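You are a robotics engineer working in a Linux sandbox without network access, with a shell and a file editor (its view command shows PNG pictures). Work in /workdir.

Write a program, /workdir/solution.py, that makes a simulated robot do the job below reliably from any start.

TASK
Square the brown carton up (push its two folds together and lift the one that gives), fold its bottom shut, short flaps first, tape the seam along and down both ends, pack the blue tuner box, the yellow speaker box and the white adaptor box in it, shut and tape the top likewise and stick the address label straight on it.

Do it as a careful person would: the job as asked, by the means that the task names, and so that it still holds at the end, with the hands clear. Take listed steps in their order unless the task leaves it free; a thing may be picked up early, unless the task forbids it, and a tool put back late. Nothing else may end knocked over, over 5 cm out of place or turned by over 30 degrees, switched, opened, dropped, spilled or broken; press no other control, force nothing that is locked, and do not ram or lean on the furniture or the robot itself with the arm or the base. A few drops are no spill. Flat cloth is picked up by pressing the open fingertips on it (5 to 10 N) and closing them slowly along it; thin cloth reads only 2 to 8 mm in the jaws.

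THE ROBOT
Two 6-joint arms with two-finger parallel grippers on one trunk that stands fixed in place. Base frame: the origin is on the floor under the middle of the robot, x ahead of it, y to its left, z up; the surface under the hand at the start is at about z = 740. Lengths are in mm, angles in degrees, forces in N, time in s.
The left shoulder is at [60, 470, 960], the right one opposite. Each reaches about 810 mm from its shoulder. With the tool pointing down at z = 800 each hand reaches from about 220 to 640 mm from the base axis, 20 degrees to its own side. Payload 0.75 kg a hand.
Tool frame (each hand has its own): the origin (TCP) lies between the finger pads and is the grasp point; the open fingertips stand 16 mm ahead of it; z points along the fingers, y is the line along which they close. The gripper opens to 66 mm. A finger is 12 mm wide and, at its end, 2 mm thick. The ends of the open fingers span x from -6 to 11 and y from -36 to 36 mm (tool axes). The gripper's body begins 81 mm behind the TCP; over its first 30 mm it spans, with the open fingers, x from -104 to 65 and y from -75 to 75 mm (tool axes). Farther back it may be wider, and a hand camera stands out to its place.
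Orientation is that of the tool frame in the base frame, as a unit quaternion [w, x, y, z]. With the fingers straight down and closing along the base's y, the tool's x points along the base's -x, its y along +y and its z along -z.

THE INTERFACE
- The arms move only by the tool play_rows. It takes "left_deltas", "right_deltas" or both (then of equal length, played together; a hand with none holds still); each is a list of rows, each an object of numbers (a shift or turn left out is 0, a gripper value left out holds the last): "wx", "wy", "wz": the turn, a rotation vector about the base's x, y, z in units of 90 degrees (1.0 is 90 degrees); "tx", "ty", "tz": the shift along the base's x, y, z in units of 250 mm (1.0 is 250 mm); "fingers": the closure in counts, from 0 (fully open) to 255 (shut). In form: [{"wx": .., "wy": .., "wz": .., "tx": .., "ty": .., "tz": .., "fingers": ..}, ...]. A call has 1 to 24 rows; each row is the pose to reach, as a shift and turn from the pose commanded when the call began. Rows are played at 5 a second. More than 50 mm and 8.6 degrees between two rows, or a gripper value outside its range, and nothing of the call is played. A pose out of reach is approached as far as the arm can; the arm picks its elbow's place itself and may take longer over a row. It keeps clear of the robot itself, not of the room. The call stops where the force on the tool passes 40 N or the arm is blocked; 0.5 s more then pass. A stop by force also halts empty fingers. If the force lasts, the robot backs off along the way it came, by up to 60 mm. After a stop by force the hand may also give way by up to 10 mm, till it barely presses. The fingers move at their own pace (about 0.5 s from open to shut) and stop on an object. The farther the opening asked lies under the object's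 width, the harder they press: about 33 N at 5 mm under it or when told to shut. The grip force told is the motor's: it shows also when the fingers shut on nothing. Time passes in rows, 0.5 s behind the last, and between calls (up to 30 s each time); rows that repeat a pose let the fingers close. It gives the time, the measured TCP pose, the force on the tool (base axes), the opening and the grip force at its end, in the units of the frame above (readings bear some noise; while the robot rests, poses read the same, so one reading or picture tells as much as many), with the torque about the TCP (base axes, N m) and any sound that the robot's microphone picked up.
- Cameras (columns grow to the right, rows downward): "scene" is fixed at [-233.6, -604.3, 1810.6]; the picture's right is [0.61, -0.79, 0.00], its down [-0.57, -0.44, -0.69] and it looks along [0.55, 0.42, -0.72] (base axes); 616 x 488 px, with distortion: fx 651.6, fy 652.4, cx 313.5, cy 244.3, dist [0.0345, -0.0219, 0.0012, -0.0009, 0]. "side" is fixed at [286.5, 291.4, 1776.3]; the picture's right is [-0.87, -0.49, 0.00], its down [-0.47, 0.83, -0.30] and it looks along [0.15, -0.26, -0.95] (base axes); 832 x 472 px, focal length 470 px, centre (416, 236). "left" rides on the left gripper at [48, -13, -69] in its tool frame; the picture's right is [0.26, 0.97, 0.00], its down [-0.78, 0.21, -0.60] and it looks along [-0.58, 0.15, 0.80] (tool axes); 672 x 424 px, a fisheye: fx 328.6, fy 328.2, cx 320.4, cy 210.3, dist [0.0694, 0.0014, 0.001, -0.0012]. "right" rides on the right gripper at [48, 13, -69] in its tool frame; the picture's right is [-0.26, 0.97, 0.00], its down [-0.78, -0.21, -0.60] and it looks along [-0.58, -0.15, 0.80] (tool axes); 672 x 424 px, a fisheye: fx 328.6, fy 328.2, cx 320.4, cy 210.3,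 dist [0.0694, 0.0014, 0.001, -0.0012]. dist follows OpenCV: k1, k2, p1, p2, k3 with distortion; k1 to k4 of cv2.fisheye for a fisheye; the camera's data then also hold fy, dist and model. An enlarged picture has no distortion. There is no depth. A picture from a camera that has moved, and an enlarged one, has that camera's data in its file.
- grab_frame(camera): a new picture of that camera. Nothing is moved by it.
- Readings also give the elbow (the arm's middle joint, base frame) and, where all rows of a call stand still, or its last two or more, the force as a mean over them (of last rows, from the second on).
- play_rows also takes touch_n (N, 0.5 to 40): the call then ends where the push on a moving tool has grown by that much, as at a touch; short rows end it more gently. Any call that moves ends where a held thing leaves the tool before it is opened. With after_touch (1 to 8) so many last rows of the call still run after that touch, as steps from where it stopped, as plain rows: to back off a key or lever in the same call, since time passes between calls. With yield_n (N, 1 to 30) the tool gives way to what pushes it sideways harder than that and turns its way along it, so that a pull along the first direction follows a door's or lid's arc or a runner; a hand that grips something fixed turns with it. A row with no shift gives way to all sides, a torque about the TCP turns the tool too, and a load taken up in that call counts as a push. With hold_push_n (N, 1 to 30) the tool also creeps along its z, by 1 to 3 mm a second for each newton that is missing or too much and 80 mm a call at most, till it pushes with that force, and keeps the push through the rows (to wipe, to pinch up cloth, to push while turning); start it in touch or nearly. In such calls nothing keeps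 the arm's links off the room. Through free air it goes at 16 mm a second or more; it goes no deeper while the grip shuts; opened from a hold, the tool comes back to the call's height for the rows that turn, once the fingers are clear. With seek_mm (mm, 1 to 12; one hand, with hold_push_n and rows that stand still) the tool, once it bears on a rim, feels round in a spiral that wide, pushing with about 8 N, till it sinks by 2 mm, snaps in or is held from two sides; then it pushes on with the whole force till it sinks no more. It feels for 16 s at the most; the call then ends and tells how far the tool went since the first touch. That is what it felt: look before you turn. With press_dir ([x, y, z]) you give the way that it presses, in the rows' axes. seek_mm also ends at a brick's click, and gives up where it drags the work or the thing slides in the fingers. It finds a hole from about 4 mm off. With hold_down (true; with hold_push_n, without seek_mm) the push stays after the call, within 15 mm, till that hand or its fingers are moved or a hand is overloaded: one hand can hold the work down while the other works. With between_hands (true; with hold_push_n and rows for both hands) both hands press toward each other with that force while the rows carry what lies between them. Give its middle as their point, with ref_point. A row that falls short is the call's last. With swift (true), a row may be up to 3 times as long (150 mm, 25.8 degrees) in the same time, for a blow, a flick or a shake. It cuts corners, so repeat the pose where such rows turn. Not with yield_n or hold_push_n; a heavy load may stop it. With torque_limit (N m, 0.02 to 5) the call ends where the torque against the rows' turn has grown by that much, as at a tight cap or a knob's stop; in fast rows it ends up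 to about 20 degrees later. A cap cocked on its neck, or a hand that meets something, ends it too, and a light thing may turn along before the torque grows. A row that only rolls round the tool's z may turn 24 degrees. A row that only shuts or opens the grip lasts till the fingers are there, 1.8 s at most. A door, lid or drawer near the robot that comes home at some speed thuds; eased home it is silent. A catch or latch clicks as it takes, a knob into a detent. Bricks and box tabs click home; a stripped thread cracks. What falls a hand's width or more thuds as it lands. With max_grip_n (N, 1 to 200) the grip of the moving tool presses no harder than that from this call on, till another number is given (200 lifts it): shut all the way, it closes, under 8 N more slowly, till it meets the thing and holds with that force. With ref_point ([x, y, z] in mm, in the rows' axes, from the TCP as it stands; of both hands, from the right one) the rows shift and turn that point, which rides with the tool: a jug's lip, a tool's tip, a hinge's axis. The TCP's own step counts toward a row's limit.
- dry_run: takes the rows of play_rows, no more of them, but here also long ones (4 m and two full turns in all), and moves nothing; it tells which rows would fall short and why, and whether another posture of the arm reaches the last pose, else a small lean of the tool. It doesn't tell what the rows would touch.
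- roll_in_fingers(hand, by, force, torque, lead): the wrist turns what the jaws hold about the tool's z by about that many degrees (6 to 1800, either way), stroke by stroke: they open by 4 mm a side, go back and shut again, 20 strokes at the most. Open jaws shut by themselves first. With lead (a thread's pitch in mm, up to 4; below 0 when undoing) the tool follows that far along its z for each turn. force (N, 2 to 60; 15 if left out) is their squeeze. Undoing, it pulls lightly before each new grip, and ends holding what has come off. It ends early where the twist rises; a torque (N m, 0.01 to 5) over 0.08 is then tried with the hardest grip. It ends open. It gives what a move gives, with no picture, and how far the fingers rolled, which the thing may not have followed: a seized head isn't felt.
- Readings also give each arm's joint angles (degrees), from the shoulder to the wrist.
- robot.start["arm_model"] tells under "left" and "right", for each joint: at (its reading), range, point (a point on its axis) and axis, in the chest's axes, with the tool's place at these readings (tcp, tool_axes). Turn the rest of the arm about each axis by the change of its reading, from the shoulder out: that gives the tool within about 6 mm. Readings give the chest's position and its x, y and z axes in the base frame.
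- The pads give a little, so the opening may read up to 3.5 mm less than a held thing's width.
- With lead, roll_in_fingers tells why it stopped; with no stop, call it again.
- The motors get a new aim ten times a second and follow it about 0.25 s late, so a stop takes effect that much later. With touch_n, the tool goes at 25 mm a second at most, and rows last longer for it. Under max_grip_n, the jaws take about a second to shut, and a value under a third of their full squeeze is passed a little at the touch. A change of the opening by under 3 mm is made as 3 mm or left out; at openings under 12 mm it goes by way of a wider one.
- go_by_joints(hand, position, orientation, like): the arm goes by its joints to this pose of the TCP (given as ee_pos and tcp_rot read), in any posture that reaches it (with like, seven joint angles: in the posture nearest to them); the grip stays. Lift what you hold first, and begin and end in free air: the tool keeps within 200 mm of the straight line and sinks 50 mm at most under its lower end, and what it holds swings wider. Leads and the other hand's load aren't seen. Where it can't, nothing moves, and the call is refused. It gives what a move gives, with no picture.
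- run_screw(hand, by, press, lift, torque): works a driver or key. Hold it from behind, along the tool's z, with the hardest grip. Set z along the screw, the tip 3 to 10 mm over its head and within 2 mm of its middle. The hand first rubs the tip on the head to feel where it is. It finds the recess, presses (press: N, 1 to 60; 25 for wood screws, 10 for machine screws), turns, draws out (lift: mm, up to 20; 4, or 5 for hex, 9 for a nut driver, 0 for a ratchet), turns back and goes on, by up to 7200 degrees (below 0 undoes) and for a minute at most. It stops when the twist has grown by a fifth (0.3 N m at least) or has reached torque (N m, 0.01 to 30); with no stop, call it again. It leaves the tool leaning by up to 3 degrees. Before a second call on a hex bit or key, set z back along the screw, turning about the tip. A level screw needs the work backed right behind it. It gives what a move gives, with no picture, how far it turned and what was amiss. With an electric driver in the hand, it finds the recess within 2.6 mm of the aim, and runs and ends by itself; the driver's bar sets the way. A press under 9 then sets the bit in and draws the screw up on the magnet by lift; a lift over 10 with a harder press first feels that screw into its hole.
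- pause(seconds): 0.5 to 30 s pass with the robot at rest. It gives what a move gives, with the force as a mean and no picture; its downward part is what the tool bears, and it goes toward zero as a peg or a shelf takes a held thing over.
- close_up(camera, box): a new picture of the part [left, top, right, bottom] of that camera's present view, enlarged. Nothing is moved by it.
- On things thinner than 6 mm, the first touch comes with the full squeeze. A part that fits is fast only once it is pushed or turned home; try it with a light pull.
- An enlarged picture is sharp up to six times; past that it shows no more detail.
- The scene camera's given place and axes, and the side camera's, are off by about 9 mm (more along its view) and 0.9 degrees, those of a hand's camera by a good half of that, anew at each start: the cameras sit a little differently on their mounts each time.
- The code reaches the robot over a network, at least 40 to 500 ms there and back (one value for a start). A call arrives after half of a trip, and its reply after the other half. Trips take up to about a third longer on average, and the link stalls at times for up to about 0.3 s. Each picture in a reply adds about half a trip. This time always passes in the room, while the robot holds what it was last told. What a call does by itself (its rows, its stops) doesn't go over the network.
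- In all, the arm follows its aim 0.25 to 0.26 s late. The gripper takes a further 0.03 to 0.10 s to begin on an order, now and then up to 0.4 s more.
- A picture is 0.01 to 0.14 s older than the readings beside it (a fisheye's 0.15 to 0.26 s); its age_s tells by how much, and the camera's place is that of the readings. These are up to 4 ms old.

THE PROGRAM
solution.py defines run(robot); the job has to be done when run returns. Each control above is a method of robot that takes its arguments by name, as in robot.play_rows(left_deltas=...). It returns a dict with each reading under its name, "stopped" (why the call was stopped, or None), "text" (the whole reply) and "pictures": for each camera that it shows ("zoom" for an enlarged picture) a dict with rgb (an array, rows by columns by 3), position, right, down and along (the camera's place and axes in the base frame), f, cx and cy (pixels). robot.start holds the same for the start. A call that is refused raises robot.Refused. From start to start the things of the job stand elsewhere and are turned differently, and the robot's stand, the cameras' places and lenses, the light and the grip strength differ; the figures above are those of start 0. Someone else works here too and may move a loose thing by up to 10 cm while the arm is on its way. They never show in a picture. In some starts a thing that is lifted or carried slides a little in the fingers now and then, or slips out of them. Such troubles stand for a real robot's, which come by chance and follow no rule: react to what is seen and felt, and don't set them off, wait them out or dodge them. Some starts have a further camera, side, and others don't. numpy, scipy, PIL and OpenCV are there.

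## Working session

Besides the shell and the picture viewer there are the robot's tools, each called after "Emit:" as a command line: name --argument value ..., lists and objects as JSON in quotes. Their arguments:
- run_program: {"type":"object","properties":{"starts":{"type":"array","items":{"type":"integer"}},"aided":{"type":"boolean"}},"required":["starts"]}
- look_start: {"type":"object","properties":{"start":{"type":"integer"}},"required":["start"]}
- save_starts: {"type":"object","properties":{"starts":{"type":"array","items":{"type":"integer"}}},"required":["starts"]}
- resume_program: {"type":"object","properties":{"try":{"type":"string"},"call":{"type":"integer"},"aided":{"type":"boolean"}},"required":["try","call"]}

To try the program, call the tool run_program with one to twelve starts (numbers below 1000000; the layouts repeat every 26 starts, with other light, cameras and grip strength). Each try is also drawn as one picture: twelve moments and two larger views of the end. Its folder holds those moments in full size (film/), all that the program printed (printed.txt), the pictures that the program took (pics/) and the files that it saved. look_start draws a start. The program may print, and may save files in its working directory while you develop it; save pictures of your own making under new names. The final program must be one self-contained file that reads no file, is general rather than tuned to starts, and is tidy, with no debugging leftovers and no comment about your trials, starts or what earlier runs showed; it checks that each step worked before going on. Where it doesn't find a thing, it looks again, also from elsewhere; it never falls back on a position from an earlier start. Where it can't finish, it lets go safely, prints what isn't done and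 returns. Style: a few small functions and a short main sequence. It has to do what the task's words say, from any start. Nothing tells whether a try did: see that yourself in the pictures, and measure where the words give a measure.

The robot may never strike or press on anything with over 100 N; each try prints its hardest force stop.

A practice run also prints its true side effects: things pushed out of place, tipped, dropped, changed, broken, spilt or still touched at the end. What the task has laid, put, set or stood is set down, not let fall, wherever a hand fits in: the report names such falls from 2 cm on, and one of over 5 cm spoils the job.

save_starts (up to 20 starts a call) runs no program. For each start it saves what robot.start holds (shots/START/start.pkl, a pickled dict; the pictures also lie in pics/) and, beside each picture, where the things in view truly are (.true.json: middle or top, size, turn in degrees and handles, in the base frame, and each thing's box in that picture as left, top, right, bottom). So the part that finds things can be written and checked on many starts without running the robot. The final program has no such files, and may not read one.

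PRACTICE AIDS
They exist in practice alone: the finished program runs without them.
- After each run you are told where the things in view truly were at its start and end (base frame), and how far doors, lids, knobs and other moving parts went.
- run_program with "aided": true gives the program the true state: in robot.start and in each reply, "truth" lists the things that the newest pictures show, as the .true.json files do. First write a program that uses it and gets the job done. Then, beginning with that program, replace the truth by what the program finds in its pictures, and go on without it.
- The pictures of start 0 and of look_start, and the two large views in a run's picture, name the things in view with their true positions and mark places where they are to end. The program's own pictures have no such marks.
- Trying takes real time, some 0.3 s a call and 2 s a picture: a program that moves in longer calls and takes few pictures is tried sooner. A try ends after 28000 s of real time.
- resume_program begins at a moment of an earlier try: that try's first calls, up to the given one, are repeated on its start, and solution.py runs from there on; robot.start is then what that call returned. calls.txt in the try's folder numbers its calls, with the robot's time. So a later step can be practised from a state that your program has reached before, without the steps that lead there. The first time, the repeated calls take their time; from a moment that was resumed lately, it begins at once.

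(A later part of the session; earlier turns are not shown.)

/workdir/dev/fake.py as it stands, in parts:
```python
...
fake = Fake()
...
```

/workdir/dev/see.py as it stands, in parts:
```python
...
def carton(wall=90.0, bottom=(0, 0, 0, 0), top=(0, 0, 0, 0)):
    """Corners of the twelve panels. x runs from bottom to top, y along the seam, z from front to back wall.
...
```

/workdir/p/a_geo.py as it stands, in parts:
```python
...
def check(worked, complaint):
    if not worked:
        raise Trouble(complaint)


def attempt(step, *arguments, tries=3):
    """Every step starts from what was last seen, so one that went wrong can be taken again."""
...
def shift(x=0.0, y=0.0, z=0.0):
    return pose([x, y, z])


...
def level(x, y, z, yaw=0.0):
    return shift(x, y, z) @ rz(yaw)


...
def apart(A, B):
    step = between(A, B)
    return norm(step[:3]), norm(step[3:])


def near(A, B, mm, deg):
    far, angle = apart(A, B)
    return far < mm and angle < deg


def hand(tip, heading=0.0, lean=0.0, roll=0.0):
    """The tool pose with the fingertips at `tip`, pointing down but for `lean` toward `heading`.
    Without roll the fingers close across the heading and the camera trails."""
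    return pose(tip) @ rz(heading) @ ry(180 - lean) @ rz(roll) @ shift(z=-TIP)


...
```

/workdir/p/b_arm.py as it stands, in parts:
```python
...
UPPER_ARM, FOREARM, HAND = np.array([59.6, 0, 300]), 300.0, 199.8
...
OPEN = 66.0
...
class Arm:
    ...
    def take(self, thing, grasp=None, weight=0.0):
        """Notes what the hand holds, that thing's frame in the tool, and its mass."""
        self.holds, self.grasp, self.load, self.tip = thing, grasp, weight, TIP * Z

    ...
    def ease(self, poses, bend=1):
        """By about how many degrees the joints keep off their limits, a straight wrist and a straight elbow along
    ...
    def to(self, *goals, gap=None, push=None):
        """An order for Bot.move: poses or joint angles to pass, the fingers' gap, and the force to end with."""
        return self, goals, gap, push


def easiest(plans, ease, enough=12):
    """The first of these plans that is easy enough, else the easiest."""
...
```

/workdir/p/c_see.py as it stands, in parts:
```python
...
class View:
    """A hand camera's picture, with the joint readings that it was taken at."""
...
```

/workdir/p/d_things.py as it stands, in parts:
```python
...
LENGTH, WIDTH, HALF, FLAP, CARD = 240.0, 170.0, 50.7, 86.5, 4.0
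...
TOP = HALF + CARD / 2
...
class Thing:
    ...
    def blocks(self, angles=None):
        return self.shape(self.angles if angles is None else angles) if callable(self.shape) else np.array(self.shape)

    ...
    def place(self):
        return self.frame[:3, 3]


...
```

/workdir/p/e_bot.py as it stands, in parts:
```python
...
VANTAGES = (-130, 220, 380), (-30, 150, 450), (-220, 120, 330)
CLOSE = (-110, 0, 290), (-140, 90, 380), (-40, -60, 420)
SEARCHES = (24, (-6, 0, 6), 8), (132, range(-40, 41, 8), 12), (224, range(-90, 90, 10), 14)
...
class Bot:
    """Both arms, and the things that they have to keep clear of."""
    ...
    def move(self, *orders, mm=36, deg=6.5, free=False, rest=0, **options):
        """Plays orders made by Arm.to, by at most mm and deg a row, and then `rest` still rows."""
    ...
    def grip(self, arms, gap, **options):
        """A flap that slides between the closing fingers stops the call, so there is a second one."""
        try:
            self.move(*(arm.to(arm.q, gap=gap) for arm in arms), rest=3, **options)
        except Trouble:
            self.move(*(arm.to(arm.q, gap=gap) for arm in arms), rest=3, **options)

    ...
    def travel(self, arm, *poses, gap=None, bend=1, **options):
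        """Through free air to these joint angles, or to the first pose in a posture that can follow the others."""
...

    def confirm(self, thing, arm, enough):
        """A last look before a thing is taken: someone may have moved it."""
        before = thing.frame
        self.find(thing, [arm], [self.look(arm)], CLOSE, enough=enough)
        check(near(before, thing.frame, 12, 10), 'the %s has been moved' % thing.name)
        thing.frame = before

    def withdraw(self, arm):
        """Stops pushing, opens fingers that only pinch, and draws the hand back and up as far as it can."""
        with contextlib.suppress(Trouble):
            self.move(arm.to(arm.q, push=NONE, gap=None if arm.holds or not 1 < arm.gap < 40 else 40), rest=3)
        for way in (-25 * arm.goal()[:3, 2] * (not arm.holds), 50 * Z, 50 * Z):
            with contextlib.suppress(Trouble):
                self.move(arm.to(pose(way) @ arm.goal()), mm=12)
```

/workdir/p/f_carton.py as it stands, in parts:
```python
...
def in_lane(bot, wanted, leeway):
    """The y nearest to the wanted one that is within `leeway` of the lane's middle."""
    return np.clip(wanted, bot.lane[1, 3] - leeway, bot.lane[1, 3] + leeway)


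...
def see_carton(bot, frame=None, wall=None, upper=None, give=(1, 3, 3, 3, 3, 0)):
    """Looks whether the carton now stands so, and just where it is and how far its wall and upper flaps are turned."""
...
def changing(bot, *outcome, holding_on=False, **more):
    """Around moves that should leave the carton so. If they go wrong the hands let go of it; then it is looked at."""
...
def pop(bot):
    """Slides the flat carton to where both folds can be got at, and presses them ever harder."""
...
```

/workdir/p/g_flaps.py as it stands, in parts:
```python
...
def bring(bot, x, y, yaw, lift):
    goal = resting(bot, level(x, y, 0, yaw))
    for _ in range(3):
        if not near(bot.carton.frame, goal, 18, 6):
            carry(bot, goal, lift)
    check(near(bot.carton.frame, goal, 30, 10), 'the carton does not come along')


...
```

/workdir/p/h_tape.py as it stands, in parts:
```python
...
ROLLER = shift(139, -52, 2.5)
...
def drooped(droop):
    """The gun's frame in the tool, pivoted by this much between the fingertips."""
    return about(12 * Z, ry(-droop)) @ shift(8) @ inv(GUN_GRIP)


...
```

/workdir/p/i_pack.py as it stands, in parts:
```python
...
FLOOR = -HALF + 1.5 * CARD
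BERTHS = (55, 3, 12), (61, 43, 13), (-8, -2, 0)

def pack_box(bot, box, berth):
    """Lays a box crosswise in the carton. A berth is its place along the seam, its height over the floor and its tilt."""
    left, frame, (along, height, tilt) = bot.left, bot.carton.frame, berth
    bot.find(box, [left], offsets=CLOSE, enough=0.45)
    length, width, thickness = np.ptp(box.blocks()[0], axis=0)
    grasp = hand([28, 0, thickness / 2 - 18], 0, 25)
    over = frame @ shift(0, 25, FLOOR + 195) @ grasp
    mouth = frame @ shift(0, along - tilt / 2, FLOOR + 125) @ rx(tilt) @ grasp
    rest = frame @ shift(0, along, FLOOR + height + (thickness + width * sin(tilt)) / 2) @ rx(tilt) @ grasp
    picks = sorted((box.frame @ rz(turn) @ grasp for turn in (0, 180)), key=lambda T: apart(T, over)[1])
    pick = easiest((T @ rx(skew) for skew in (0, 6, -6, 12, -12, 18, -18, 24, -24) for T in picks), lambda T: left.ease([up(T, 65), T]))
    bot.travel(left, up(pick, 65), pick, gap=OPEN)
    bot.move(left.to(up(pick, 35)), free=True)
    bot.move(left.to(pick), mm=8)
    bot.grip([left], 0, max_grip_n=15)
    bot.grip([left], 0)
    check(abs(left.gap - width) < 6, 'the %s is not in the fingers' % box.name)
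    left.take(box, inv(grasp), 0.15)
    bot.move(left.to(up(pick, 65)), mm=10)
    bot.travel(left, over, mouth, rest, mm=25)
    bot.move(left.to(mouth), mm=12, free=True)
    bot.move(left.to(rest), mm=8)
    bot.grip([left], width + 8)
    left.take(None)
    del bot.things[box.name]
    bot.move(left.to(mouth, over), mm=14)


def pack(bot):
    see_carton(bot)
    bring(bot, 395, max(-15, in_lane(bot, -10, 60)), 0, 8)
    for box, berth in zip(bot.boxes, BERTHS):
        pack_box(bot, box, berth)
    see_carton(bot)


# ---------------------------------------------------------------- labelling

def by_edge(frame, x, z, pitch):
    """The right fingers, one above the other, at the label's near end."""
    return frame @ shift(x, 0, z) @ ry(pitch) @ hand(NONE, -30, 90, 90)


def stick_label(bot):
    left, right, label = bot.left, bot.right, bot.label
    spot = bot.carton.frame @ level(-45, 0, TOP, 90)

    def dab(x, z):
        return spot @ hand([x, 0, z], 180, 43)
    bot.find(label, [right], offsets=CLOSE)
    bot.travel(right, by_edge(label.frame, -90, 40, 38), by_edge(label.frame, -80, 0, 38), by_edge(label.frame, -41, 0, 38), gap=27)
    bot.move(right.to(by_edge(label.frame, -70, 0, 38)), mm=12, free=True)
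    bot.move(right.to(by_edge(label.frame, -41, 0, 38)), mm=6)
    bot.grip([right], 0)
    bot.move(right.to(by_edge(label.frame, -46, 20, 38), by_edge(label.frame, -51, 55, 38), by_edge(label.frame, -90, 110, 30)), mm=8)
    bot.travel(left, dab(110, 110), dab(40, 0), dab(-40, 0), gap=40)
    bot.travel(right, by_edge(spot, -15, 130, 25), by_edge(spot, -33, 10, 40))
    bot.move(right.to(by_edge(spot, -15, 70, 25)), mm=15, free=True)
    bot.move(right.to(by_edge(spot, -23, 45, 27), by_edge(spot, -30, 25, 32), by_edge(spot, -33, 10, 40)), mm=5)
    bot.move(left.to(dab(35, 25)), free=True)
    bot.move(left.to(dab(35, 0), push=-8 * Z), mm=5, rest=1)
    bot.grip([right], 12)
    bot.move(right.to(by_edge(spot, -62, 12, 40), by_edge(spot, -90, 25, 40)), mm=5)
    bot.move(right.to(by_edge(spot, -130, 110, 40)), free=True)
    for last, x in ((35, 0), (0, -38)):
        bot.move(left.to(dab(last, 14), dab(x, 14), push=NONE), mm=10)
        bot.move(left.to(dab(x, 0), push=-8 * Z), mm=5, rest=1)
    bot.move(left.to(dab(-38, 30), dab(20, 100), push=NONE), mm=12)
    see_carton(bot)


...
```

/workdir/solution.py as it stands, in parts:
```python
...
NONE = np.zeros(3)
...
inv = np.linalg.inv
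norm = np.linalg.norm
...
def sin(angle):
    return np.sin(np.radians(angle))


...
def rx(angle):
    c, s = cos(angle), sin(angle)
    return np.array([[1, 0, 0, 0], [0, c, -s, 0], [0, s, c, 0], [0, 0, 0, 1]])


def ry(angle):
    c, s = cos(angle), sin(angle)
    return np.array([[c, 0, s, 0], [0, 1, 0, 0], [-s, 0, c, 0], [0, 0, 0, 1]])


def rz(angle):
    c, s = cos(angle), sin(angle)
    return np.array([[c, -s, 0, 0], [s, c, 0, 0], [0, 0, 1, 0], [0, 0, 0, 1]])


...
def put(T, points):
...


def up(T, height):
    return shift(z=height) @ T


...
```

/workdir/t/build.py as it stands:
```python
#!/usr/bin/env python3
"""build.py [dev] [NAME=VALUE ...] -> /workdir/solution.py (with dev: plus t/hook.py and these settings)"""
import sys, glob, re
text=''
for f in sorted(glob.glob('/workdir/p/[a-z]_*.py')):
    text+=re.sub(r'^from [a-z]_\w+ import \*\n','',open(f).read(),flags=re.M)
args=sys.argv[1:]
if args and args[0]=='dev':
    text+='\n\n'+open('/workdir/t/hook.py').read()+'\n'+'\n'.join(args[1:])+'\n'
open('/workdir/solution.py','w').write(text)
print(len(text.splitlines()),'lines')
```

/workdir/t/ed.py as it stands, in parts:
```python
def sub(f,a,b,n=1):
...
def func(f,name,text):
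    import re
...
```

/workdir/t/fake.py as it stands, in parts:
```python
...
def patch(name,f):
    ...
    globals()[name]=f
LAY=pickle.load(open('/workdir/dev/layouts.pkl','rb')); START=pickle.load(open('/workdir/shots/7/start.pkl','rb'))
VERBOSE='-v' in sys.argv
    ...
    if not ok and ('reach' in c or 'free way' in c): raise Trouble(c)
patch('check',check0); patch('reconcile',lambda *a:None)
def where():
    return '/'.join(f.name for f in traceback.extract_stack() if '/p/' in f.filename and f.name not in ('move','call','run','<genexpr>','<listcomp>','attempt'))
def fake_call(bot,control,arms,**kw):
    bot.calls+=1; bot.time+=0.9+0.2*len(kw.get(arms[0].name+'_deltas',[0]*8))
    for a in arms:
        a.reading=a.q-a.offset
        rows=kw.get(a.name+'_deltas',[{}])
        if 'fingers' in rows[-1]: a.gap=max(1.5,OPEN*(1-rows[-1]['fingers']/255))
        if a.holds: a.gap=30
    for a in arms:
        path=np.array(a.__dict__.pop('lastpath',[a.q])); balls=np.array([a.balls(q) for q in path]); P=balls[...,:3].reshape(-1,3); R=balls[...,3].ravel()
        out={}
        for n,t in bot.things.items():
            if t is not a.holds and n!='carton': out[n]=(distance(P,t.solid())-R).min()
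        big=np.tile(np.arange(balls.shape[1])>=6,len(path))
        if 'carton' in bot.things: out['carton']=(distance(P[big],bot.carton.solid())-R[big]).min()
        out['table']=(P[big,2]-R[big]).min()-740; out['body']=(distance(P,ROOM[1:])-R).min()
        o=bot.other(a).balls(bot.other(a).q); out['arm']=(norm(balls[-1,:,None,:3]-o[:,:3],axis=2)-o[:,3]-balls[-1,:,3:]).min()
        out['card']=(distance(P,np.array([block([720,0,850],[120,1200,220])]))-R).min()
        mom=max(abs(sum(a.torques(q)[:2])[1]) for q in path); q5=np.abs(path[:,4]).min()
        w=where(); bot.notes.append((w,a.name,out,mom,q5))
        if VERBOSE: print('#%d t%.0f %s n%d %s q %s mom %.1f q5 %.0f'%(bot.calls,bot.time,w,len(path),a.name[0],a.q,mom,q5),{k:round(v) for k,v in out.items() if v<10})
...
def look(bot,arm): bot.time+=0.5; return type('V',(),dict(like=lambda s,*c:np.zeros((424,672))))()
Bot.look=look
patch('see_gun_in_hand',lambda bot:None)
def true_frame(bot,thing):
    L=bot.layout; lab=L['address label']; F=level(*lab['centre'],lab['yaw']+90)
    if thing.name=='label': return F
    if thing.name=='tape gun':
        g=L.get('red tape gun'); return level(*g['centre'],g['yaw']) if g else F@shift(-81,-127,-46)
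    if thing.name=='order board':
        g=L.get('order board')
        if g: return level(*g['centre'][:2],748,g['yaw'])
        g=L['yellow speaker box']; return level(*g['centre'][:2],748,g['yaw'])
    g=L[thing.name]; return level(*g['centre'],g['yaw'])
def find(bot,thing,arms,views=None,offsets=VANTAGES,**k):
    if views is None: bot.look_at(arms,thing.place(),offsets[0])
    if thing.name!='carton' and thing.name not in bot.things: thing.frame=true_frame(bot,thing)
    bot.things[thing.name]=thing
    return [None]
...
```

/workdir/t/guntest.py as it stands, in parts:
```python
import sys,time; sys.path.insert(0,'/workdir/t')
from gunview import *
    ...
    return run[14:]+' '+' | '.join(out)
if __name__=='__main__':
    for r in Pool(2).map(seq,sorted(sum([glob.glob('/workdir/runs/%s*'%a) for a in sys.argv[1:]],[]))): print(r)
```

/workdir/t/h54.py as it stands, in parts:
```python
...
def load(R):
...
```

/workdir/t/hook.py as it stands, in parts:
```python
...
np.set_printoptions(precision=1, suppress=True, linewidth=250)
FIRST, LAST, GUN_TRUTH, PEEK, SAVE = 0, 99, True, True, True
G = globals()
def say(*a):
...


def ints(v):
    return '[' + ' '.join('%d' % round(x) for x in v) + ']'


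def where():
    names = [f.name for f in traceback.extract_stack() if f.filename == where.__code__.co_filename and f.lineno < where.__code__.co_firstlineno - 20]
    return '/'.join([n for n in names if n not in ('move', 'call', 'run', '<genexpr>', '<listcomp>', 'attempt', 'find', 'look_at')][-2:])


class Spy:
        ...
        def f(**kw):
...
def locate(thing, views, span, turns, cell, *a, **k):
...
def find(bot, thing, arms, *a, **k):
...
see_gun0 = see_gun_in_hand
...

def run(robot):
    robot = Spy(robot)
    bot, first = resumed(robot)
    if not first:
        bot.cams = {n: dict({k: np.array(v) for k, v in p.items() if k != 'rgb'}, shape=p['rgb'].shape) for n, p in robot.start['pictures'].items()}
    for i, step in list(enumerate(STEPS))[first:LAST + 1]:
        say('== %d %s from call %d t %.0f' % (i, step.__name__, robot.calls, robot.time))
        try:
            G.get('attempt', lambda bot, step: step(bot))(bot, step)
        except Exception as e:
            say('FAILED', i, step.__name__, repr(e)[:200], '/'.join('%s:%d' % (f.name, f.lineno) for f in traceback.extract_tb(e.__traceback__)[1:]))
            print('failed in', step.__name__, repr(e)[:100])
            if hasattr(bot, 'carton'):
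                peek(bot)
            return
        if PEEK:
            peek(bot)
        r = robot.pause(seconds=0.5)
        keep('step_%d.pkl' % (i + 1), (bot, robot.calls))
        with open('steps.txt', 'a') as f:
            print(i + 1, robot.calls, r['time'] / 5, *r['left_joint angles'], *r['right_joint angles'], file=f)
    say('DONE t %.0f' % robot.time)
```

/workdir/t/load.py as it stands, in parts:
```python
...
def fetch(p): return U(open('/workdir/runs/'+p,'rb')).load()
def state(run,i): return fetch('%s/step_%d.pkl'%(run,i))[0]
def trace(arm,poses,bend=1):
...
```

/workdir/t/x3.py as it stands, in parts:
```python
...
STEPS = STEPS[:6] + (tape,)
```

```bash
cd /workdir; cat > /tmp/e3.py <<'EOF'
import sys; sys.path.insert(0,'/workdir/t')
from ed import *
func('i','pack_box','''
def take_box(bot, box, grasp, over):
    left = bot.left
    picks = sorted((box.frame @ rz(turn) @ grasp for turn in (0, 180)), key=lambda T: apart(T, over)[1])
    pick = easiest((T @ rx(skew) for skew in (0, 6, -6, 12, -12, 18, -18, 24, -24) for T in picks), lambda T: left.ease([up(T, 65), T]))
    bot.travel(left, up(pick, 65), pick, gap=OPEN)
    bot.confirm(box, left, 0.45)
    bot.move(left.to(up(pick, 35)), free=True)
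    bot.move(left.to(pick), mm=8)
    bot.grip([left], 0, max_grip_n=15)
    bot.grip([left], 0)
    check(30 < left.gap < 60, 'the %s is not in the fingers' % box.name)
    left.take(box, inv(grasp), 0.15)
    return pick


def release_box(bot, *way_out):
    left = bot.left
    bot.grip([left], min(left.gap + 10, OPEN))
    left.take(None)
    bot.move(left.to(*way_out), mm=14, max_grip_n=200)


def pack_box(bot, box, berth):
    """Lays a box crosswise in the carton. A berth is its place along the seam, its height over the floor and its tilt."""
    left, frame, (along, height, tilt) = bot.left, bot.carton.frame, berth
    _, width, thickness = np.ptp(box.blocks()[0], axis=0)
    grasp = hand([28, 0, thickness / 2 - 18], 0, 25)
    over = frame @ shift(0, 25, FLOOR + 195) @ grasp
    mouth = frame @ shift(0, along - tilt / 2, FLOOR + 125) @ rx(tilt) @ grasp
    rest = frame @ shift(0, along, FLOOR + height + (thickness + width * sin(tilt)) / 2) @ rx(tilt) @ grasp
    bot.find(box, [left], offsets=CLOSE, enough=0.45)
    try:
        pick = take_box(bot, box, grasp, over)
        bot.move(left.to(up(pick, 65)), mm=10)
        bot.travel(left, over, mouth, rest, mm=25)
        bot.confirm(bot.carton, bot.right, 0.5, give=(1, 1, 1, 1, 1, 0))
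        bot.move(left.to(mouth), mm=12, free=True)
        bot.move(left.to(rest), mm=8)
        del bot.things[box.name]
        release_box(bot, mouth, over)
    except Trouble:
        bot.withdraw(left)
        if left.holds:
            bot.travel(left, up(pick, 65), pick, mm=25)
            bot.move(left.to(pick), mm=8)
            release_box(bot, up(pick, 65))
        elif np.all(np.abs(put(inv(frame), box.place())[:2]) < [WIDTH / 2, LENGTH / 2]):
            bot.things.pop(box.name, None)
        raise
''')
func('i','pack','''
def pack(bot):
    see_carton(bot)
    bring(bot, 395, max(-15, in_lane(bot, -10, 60)), 0, 8)
    for box, berth in zip(bot.boxes, BERTHS):
        if box.name in bot.things:
            pack_box(bot, box, berth)
    see_carton(bot)
''')
sub('e','''    def confirm(self, thing, arm, enough):
        """A last look before a thing is taken: someone may have moved it."""
        before = thing.frame
        self.find(thing, [arm], [self.look(arm)], CLOSE, enough=enough)
''','''    def confirm(self, thing, arm, enough, give=()):
        """A last look before a thing is touched: someone may have moved it."""
        before = thing.frame
        self.find(thing, [arm], [self.look(arm)], CLOSE, give, enough)
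''')
func('i','stick_label','''
def peel_label(bot):
    right, label = bot.right, bot.label
    bot.find(label, [right], offsets=CLOSE)
    bot.things['feeder'].frame = label.frame
    above, before, pick, *away = (by_edge(label.frame, *station) for station in (
        (-90, 40, 38), (-70, 0, 38), (-41, 0, 38), (-46, 20, 38), (-51, 55, 38), (-90, 110, 30)))
    bot.travel(right, above, before, pick, gap=27)
    bot.move(right.to(before), mm=12, free=True)
    bot.move(right.to(pick), mm=6)
    bot.grip([right], 0)
    bot.move(right.to(*away), mm=8)


def press_label(bot, spot):
    """The right hand lowers the label's far end on the carton; the left one holds that down, and then dabs the rest on."""
    left, right = bot.arms

    def dab(x, z):
        return spot @ hand([x, 0, z], 180, 43)
    bot.travel(left, dab(110, 110), dab(40, 0), dab(-40, 0), gap=40)
    bot.travel(right, by_edge(spot, -15, 130, 25), by_edge(spot, -33, 10, 40))
    bot.move(right.to(by_edge(spot, -15, 70, 25)), mm=15, free=True)
    bot.move(right.to(by_edge(spot, -23, 45, 27), by_edge(spot, -30, 25, 32), by_edge(spot, -33, 10, 40)), mm=5)
    bot.move(left.to(dab(35, 25)), free=True)
    bot.move(left.to(dab(35, 0), push=-8 * Z), mm=5, rest=1)
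    bot.grip([right], 12)
    bot.move(right.to(by_edge(spot, -62, 12, 40), by_edge(spot, -90, 25, 40)), mm=5)
    bot.move(right.to(by_edge(spot, -130, 110, 40)), free=True)
    for last, x in ((35, 0), (0, -38)):
        bot.move(left.to(dab(last, 14), dab(x, 14), push=NONE), mm=10)
        bot.move(left.to(dab(x, 0), push=-8 * Z), mm=5, rest=1)
    bot.move(left.to(dab(-38, 30), dab(20, 100), push=NONE), mm=12)


def stick_label(bot):
    stuck = copy.copy(bot.label)
    with changing(bot):
        peel_label(bot)
        press_label(bot, bot.carton.frame @ level(-45, 0, TOP, 90))
    spot = stuck.frame = bot.carton.frame @ level(-45, 0, TOP, 90)
    bot.find(stuck, bot.arms)
    check(near(stuck.frame, spot, 50, 8), 'the label is not straight on the carton')
''')
func('i','run','''
def run(robot):
    bot = Bot(robot)
    for done, step in enumerate(STEPS):
        try:
            attempt(step, bot, tries=4)
        except Trouble as trouble:
            for arm in bot.arms:
                bot.withdraw(arm)
            print('Stopped: %s. Not done: %s.' % (trouble, ', '.join(each.__name__.replace('_', ' ') for each in STEPS[done:])))
            return
    print('The carton is packed, taped and labelled.')
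''')
sub('t/hook.py',"G.get('attempt', lambda bot, step: step(bot))(bot, step)","attempt(step, bot, tries=TRIES)")
sub('t/hook.py',"FIRST, LAST, GUN_TRUTH, PEEK, SAVE = 0, 99, True, True, True","FIRST, LAST, TRIES, PEEK, SAVE = 0, 99, 4, True, True")
sub('t/hook.py','''def ints(v):''','''print0 = print
def print(*a, **k):
    if not k:
        say('RETRY', *a)
    print0(*a, **k)


def ints(v):''')
sub('t/hook.py',"'attempt', 'find', 'look_at')","'attempt', 'find', 'look_at', 'changing', '__exit__')")
sub('t/fake.py',"patch('see_gun_in_hand',lambda bot:None)","""def see_gun0(bot):
    bot.right.grasp=drooped(-5); bot.right.tip=put(bot.right.grasp,ROLLER[:3,3]); return True
patch('see_gun_in_hand',see_gun0)""")
sub('t/fake.py',"    bot.calls+=1;","    bot.heard+=['rip','rip']; bot.calls+=1;")
sub('t/fake.py',"def find(bot,thing,arms,views=None,offsets=VANTAGES,**k):","def find(bot,thing,arms,views=None,offsets=VANTAGES,*a,**k):")
sub('t/fake.py',"patch('check',check0);","patch('attempt',lambda f,*a,**k:f(*a)); Bot.withdraw=lambda *a:None; patch('check',check0);")
sub('t/fake.py',"'<listcomp>','attempt')","'<listcomp>','attempt','changing')")
EOF
python3 /tmp/e3.py; python3 t/fake.py 2>&1 | cut -c1-220 | grep -v "cpu [0-9]*$"
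```

```text
 9 lane 58.0 w431 calls 411 t 1224 cpu 11 FAIL stick_label:114/peel_label:87/move:66/paths:60/lines:57: a pose is out of reach;
pop/press_folds                                              l order board          worst -5 (2) in 14
pop/press_folds                                              r label                worst -6 (6) in 4
pop/press_folds/squeeze                                      r label                worst -10 (0) in 4
stand_up                                                     r body                 worst -4 (7) in 12
stand_up/pinch_flaps/grip                                    r body                 worst -4 (7) in 12
fold_bottom_short_flaps/fold_short_flaps/fold_pair           l carton               worst -32 (17) in 26
fold_bottom_short_flaps/fold_short_flaps/fold_pair           r carton               worst -32 (17) in 26
fold_bottom_short_flaps/fold_short_flaps/crease              l carton               worst -11 (0) in 26
fold_bottom_short_flaps/fold_short_flaps/crease              r carton               worst -11 (0) in 26
fold_bottom_short_flaps/fold_short_flaps/crease/grip         l carton               worst -11 (0) in 26
fold_bottom_short_flaps/fold_short_flaps/crease/grip         r carton               worst -11 (0) in 26
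fold_bottom_long_flaps/fold_pair                             l carton               worst -22 (8) in 26
fold_bottom_long_flaps/fold_pair                             r carton               worst -22 (6) in 26
tape/run_tape/take_gun                                       r tape gun             worst -5 (22) in 23
tape/run_tape/take_gun/grip                                  r tape gun             worst -18 (22) in 26
tape/run_tape/take_gun                                       r feeder               worst -17 (13) in 19
tape/run_tape/take_gun                                       r table                worst -16 (3) in 26
tape/run_tape/take_gun                                       r body                 worst -29 (0) in 26
tape/run_tape/take_gun/bend_over/travel                      r body                 worst -13 (0) in 26
tape/run_tape/take_gun/bend_over                             r q5                   worst -10 (16) in 26
tape/run_tape/tape_first_end/tape_end/roll                   r carton               worst -41 (19) in 26
tape/run_tape/tape_first_end/roll                            r carton               worst -24 (9) in 26
tape/run_tape/tape_top/roll                                  r carton               worst -9 (6) in 26
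tape/run_tape/tape_last_end/roll                             r carton               worst -40 (15) in 26
tape/run_tape/tape_last_end/tape_end/roll                    r carton               worst -22 (8) in 26
tape/run_tape/tape_last_end                                  r carton               worst -3 (10) in 26
tape/run_tape/lay_gun/travel/bend_over                       r q5                   worst -10 (13) in 26
tape/run_tape/lay_gun/travel                                 r body                 worst -31 (0) in 26
tape/run_tape/lay_gun/travel                                 r card                 worst -68 (5) in 22
tape/run_tape/lay_gun                                        r card                 worst -68 (5) in 22
tape/run_tape/lay_gun                                        r feeder               worst -15 (21) in 16
tape/run_tape/lay_gun                                        r table                worst -118 (4) in 26
tape/run_tape/lay_gun/grip                                   r feeder               worst -15 (21) in 16
tape/run_tape/lay_gun/grip                                   r table                worst -118 (4) in 26
tape/run_tape/lay_gun                                        r tape gun             worst -4 (21) in 26
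lay_down/quarter_turn/travel/bend_over                       l q5                   worst -10 (14) in 26
lay_down/quarter_turn/see_carton/look_at/travel/bend_over    l q5                   worst -10 (11) in 26
set_upright/quarter_turn/travel/bend_over                    l q5                   worst -10 (14) in 26
set_upright/quarter_turn/see_carton/look_at/travel/bend_over l q5                   worst -10 (11) in 26
pack/pack_box/take_box                                       l blue tuner box       worst -3 (8) in 22
pack/pack_box/take_box/grip                                  l blue tuner box       worst -20 (6) in 26
pack/pack_box                                                l order board          worst -9 (8) in 26
pack/pack_box                                                l carton               worst -10 (20) in 26
pack/pack_box/release_box/grip                               l carton               worst -10 (20) in 26
pack/pack_box/release_box                                    l carton               worst -6 (1) in 26
pack/pack_box/take_box                                       l white adaptor box    worst -7 (8) in 26
pack/pack_box/take_box/grip                                  l yellow speaker box   worst -20 (8) in 26
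pack/pack_box                                                l table                worst -6 (20) in 26
pack/pack_box/take_box/grip                                  l white adaptor box    worst -20 (20) in 26
pack/pack_box                                                l moment               worst -2 (24) in 11
pack/pack_box/release_box/grip                               l table                worst -6 (20) in 26
pack/pack_box/release_box/grip                               l moment               worst -2 (24) in 9
fold_top_short_flaps/fold_short_flaps/fold_pair              l carton               worst -14 (1) in 26
fold_top_short_flaps/fold_short_flaps/fold_pair              r carton               worst -32 (8) in 26
fold_top_short_flaps/fold_short_flaps/crease                 r carton               worst -11 (1) in 26
fold_top_short_flaps/fold_short_flaps/crease/grip            r carton               worst -11 (1) in 26
fold_top_long_flaps                                          r carton               worst -21 (0) in 26
fold_top_long_flaps                                          l carton               worst -22 (9) in 26
stick_label/peel_label/grip                                  r label                worst -6 (10) in 26
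stick_label/press_label                                      r carton               worst -1 (8) in 25
stick_label/press_label/grip                                 r carton               worst -1 (8) in 25
pop/press_folds                                              l white adaptor box    worst -5 (9) in 8
pop/open_out                                                 l white adaptor box    worst -4 (9) in 6
stand_up                                                     l body                 worst -4 (8) in 13
stand_up/pinch_flaps/grip                                    l body                 worst -4 (8) in 13
turn_back                                                    r carton               worst -21 (20) in 10
stick_label/peel_label                                       r carton               worst -12 (19) in 8
stick_label/peel_label/grip                                  r carton               worst -12 (1) in 6
pop/open_out                                                 l order board          worst -4 (2) in 10
pack/pack_box/take_box/travel                                l card                 worst -77 (11) in 10
pack/pack_box/take_box                                       l card                 worst -78 (11) in 10
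pack/pack_box/take_box/grip                                  l card                 worst -73 (11) in 10
pack/pack_box                                                l card                 worst -73 (11) in 10
pack/pack_box/travel                                         l card                 worst -75 (11) in 10
pop/open_out/arc                                             l white adaptor box    worst -1 (3) in 2
stand_up                                                     r carton               worst -1 (7) in 6
stand_up/pinch_flaps/grip                                    r carton               worst -1 (7) in 6
pack/pack_box/travel                                         l carton               worst -2 (8) in 5
tape/run_tape/take_gun                                       r card                 worst -25 (5) in 4
pop/press_folds/travel                                       r label                worst -1 (6) in 1
tape/run_tape/tape_first_end/roll                            r moment               worst -6 (10) in 4
tape/run_tape/tape_last_end/tape_end/roll                    r moment               worst -10 (10) in 4
tape/run_tape/tape_last_end/roll                             r moment               worst -10 (10) in 4
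tape/run_tape/tape_last_end                                  r moment               worst -10 (10) in 4
set_upright/quarter_turn                                     l white adaptor box    worst -3 (9) in 1
tape/run_tape/tape_first_end/tape_end/roll                   r moment               worst -5 (10) in 3
tape/run_tape/lay_gun/travel/bend_over/travel                r moment               worst -9 (10) in 3
stick_label/see_carton/look_at/travel                        r label                worst -3 (9) in 1
tape/run_tape/tape_first_end/travel                          r moment               worst -2 (10) in 2
tape/run_tape/tape_top/roll                                  r moment               worst -0 (10) in 1
pack/pack_box/take_box/travel                                l carton               worst -5 (17) in 1
pack/pack_box/take_box                                       l carton               worst -5 (17) in 1
pack/pack_box/take_box/grip                                  l carton               worst -5 (17) in 1
pop/drag_flat                                                r label                worst -5 (23) in 1
```

```bash
cd /workdir; cat > /tmp/l9.py <<'EOF'
import sys; sys.path.insert(0,'/workdir/t')
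from load import *
LAY=pickle.load(open('/workdir/dev/layouts.pkl','rb'))
bot=state('063_start21',14); r=bot.right; r.offset*=0
for k in range(26):
    lab=LAY[k]['address label']; F=level(*lab['centre'],lab['yaw']+90)
    d=[norm(put(by_edge(F,*s),-HAND*Z)-r.shoulder) for s in ((-90, 40, 38), (-70, 0, 38), (-41, 0, 38), (-46, 20, 38), (-51, 55, 38), (-90, 110, 30))]
    e=[r.ease([by_edge(F,*s)]) for s in ((-90, 40, 38), (-70, 0, 38), (-41, 0, 38), (-46, 20, 38), (-51, 55, 38), (-90, 110, 30))]
    if min(e)<25: print(k,np.round(lab['centre']),round(lab['yaw']+90),np.round(d),np.round(e), round(r.ease([by_edge(F,*s) for s in ((-90, 40, 38), (-70, 0, 38), (-41, 0, 38), (-46, 20, 38), (-51, 55, 38), (-90, 110, 30))]),1))
EOF
python3 /tmp/l9.py
```

```text
0 [ 522. -402.  823.] 1 [282. 298. 322. 317. 315. 278.] [26. 33. 30. 26. 18. 22.] 18.2
1 [ 537. -265.  823.] 0 [395. 407. 426. 422. 420. 391.] [15. 19. 15. 13.  8. 15.] 8.3
2 [ 589. -297.  823.] -16 [476. 486. 501. 498. 497. 474.] [ 8. 10.  6.  5.  2.  9.] 1.9
3 [ 545. -349.  823.] -3 [350. 365. 386. 381. 379. 347.] [19. 24. 20. 17. 12. 18.] 11.8
4 [ 537. -365.  823.] 0 [321. 336. 359. 354. 352. 317.] [22. 28. 24. 21. 14. 20.] 14.2
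5 [ 597. -410.  823.] 0 [344. 361. 387. 382. 379. 337.] [18. 23. 19. 16.  9. 17.] 9.2
6 [ 528. -251.  823.] 1 [396. 408. 427. 423. 421. 393.] [15. 19. 15. 13.  9. 15.] 8.5
7 [ 513. -354.  823.] -5 [333. 346. 365. 361. 359. 331.] [22. 27. 24. 21. 15. 21.] 15.3
8 [ 558. -256.  823.] -8 [451. 461. 477. 474. 472. 448.] [10. 13.  9.  8.  4. 11.] 4.3
9 [ 597. -250.  823.] -7 [476. 487. 505. 501. 499. 472.] [  5.   7.   4.   2. -inf   7.] -inf
10 [ 538. -205.  823.] -6 [472. 481. 495. 492. 491. 470.] [ 9. 11.  8.  7.  3. 10.] 3.3
11 [ 587. -265.  823.] 0 [427. 441. 461. 457. 455. 422.] [ 9. 12.  8.  6.  2. 10.] 2.2
12 [ 555. -300.  823.] 1 [375. 389. 411. 406. 404. 371.] [16. 20. 16. 14.  9. 16.] 8.6
13 [ 536. -356.  823.] -3 [339. 353. 374. 370. 368. 335.] [20. 25. 22. 19. 13. 19.] 13.2
14 [ 537. -315.  823.] 0 [356. 370. 391. 387. 384. 352.] [18. 23. 19. 17. 11. 18.] 11.4
15 [ 537. -415.  823.] 0 [290. 307. 332. 327. 324. 286.] [25. 32. 28. 24. 17. 22.] 16.9
16 [ 569. -408.  823.] -5 [340. 356. 380. 375. 373. 335.] [19. 24. 20. 17. 11. 18.] 11.3
17 [ 537. -415.  823.] 0 [290. 307. 332. 327. 324. 286.] [25. 32. 28. 24. 17. 22.] 16.9
18 [ 516. -260.  823.] -3 [400. 411. 427. 424. 422. 398.] [16. 20. 16. 14. 10. 16.] 10.0
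19 [ 559. -209.  823.] -1 [457. 469. 486. 483. 481. 454.] [ 8. 10.  7.  5.  2.  9.] 1.5
20 [ 537. -265.  823.] 0 [395. 407. 426. 422. 420. 391.] [15. 19. 15. 13.  8. 15.] 8.3
21 [ 583. -357.  823.] -2 [370. 385. 408. 404. 401. 364.] [15. 20. 16. 13.  8. 15.] 7.8
22 [ 561. -348.  823.] -4 [367. 381. 403. 398. 396. 363.] [17. 21. 17. 15. 10. 16.] 9.7
23 [ 532. -303.  823.] 1 [358. 371. 392. 388. 385. 354.] [18. 23. 19. 17. 11. 18.] 11.4
24 [ 537. -315.  823.] 0 [356. 370. 391. 387. 384. 352.] [18. 23. 19. 17. 11. 18.] 11.4
25 [ 537. -315.  823.] 0 [356. 370. 391. 387. 384. 352.] [18. 23. 19. 17. 11. 18.] 11.4
```

```bash
cd /workdir; cat > /tmp/l9.py <<'EOF'
import sys; sys.path.insert(0,'/workdir/t')
from load import *
LAY=pickle.load(open('/workdir/dev/layouts.pkl','rb'))
bot=state('063_start21',14); r=bot.right; r.offset*=0
lab=LAY[9]['address label']; F=level(*lab['centre'],lab['yaw']+90)
trace(r,[by_edge(F,*s) for s in ((-90, 40, 38), (-70, 0, 38), (-41, 0, 38), (-46, 20, 38), (-51, 55, 38), (-90, 110, 30))])
print()
trace(r,[by_edge(F,*s) for s in ((-41, 0, 38), (-46, 20, 36), (-51, 55, 28), (-90, 110, 22))])
for ob in (-30,-22,-15):
    be=lambda frame,x,z,pitch: frame @ shift(x, 0, z) @ ry(pitch) @ hand(NONE, ob, 90, 90)
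    print(ob, r.ease([be(F,*s) for s in ((-90, 40, 35), (-70, 0, 38),(-41, 0, 38), (-46, 20, 35), (-51, 55, 28), (-90, 110, 22))]),
       [round(r.ease([be(level(400,y,793,57)@level(-45,0,TOP,90),*s) for s in ((-15,130,25),(-15,70,25),(-33,10,40),(-90,25,40),(-130,110,40))]),1) for y in (-50,-30,0,30)])
EOF
python3 /tmp/l9.py
```

```text
  [  49   39   88  -62   73 -169] [ 507.7 -239.   863. ]
  [  47   45   84  -64   70 -167] [ 527.5 -241.5  823. ]
  [  44   48   78  -64   70 -170] [ 556.3 -245.   823. ]
  [  44   45   80  -64   71 -172] [ 551.3 -244.4  843. ]
  [  45   41   80  -62   73 -175] [ 546.4 -243.8  878. ]
  [  50   32   89  -67   78 -167] [ 507.7 -239.   933. ]

  [  44   48   78  -64   70 -170] [ 556.3 -245.   823. ]
  [  45   45   80  -66   71 -169] [ 551.3 -244.4  843. ]
  [  47   42   84  -72   74 -162] [ 546.4 -243.8  878. ]
  [  51   34   92  -74   79 -158] [ 507.7 -239.   933. ]
-30 3.538100141346689 [np.float64(30.8), np.float64(29.6), np.float64(27.6), np.float64(25.2)]
-22 7.730387514944141 [np.float64(26.9), np.float64(25.5), np.float64(23.1), np.float64(20.2)]
-15 12.049905886133388 [np.float64(22.3), np.float64(20.2), np.float64(15.7), np.float64(2.3)]
```

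```bash
cd /workdir; python3 - <<'EOF'
import sys; sys.path.insert(0,'/workdir/t')
from ed import *
sub('i',"hand(NONE, -30, 90, 90)","hand(NONE, -23, 90, 90)")
sub('i',"(-90, 40, 38), (-70, 0, 38), (-41, 0, 38), (-46, 20, 38), (-51, 55, 38), (-90, 110, 30)","(-90, 40, 35), (-70, 0, 38), (-41, 0, 38), (-46, 20, 36), (-51, 55, 32), (-90, 110, 26)")
EOF
python3 t/fake.py 9 2 19 1 8 11 2>&1 | cut -c1-220 | grep -E "FAIL|lane|label" | grep -v "^pop"; python3 t/build.py dev
```

```text
 9 lane 58.0 w431 calls 428 t 1268 cpu 11
 2 lane 45.0 w443 calls 428 t 1268 cpu 13
19 lane 105.0 w474 calls 430 t 1283 cpu 12
 1 lane 40.0 w460 calls 420 t 1240 cpu 11
 8 lane 61.0 w454 calls 430 t 1276 cpu 11
11 lane 51.0 w482 calls 430 t 1273 cpu 12
stick_label/peel_label/grip                                  r label                worst -5 (8) in 6
stick_label/peel_label                                       r carton               worst -5 (19) in 4
stick_label/peel_label/grip                                  r carton               worst -5 (1) in 2
1878 lines
```

```bash
cd /workdir; cat > t/hyp.py <<'EOF'
"""Found shares of the expected and the former state on saved finds."""
import sys; sys.path.insert(0,'/workdir/t')
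from load import *
def unslim(d):
    v=View.__new__(View); v.arm=type('A',(),dict(cast=d['cast'],name=d['arm']))(); v.lens,v.frame,v.rgb,v.clear=d['lens'],d['frame'],d['rgb'].astype(np.float32),d['clear'].astype(np.float32); return v
if __name__=='__main__':
  for run in sys.argv[1:]:
    prev=None; out=[]
    for f in sorted(glob.glob('/workdir/runs/%s/find_*.pkl'%run)):
        d=fetch(f[14:])
        if d['before'].name!='carton': continue
        views=[unslim(v) for v in d['views']]; give=d['options'].get('give',())
        if 'tape/see' in d['where']: prev=copy.deepcopy(d['before']); prev.angles[[1,3]]=50
        if prev is not None and len(views)==2:
            a=locate(d['before'],views,*SEARCHES[0],give); b=locate(prev,views,*SEARCHES[0],give)
            out.append('%s %.2f/%.2f %s'%(d['where'].split('/')[0].replace('fold_','')[:9],a[2],b[2],'' if b[2]<a[2]-.1 else str(b[1][:5].round().astype(int)).replace('  ',' ')))
        prev=d['after']
    print(run,' | '.join(out))
EOF
python3 t/hyp.py 063_start21 063_start7 063_start9 063_start3
```

```text
063_start21 pop 0.96/0.96 [19 0 0 0 0] | stand_up 0.93/0.33  | shear 0.88/0.39  | shear 0.86/0.86 [88 -3 1 1 -2] | bottom_sh 0.86/0.64  | bottom_sh 0.84/0.77 [88 -2 66 1 71] | carry 0.85/0.12  | bottom_lo 0.78/0.45  | tape 0.85/0.66  | turn_back 0.89/0.16  | quarter_t 0.89/0.49  | quarter_t 0.88/0.64  | pack 0.86/0.84 [88 88 88 90 88] | carry 0.88/0.88 [92 1 -1 0 0] | pack 0.86/0.86 [92 2 0 1 0] | top_short 0.79/0.61  | top_short 0.83/0.82 [92 0 51 0 68] | carry 0.95/0.14  | tape 0.91/0.72  | stick_lab 0.84/0.84 [92 89 88 89 88]
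063_start7 pop 0.96/0.96 [20 0 0 0 0] | stand_up 0.78/0.31  | shear 0.79/0.40  | shear 0.75/0.53  | bottom_sh 0.79/0.58  | bottom_sh 0.77/0.68 [88 -2 63 2 60] | carry 0.85/0.09  | bottom_lo 0.78/0.42  | tape 0.86/0.89 [88 52 90 52 88]
063_start9 pop 0.95/0.95 [20 0 0 0 0] | stand_up 0.89/0.35  | shear 0.83/0.74 [60 -2 0 6 0] | shear 0.84/0.83 [89 -2 1 0 -1] | bottom_sh 0.77/0.59  | bottom_sh 0.79/0.73 [88 -1 66 1 65] | carry 0.84/0.18  | bottom_lo 0.78/0.44  | tape 0.30/0.28 [88 50 88 51 88] | turn_back 0.18/0.08 [88 86 88 87 88] | quarter_t 0.94/0.44  | quarter_t 0.76/0.96 [91 88 88 88 88]
063_start3 pop 0.99/0.99 [20 0 0 0 0] | stand_up 0.92/0.31  | shear 0.84/0.38  | shear 0.84/0.84 [87 -2 1 1 2] | bottom_sh 0.82/0.64  | bottom_sh 0.83/0.77 [87 -1 68 1 72] | carry 0.83/0.11  | bottom_lo 0.82/0.45  | tape 0.09/0.04 [88 50 88 55 88]
```

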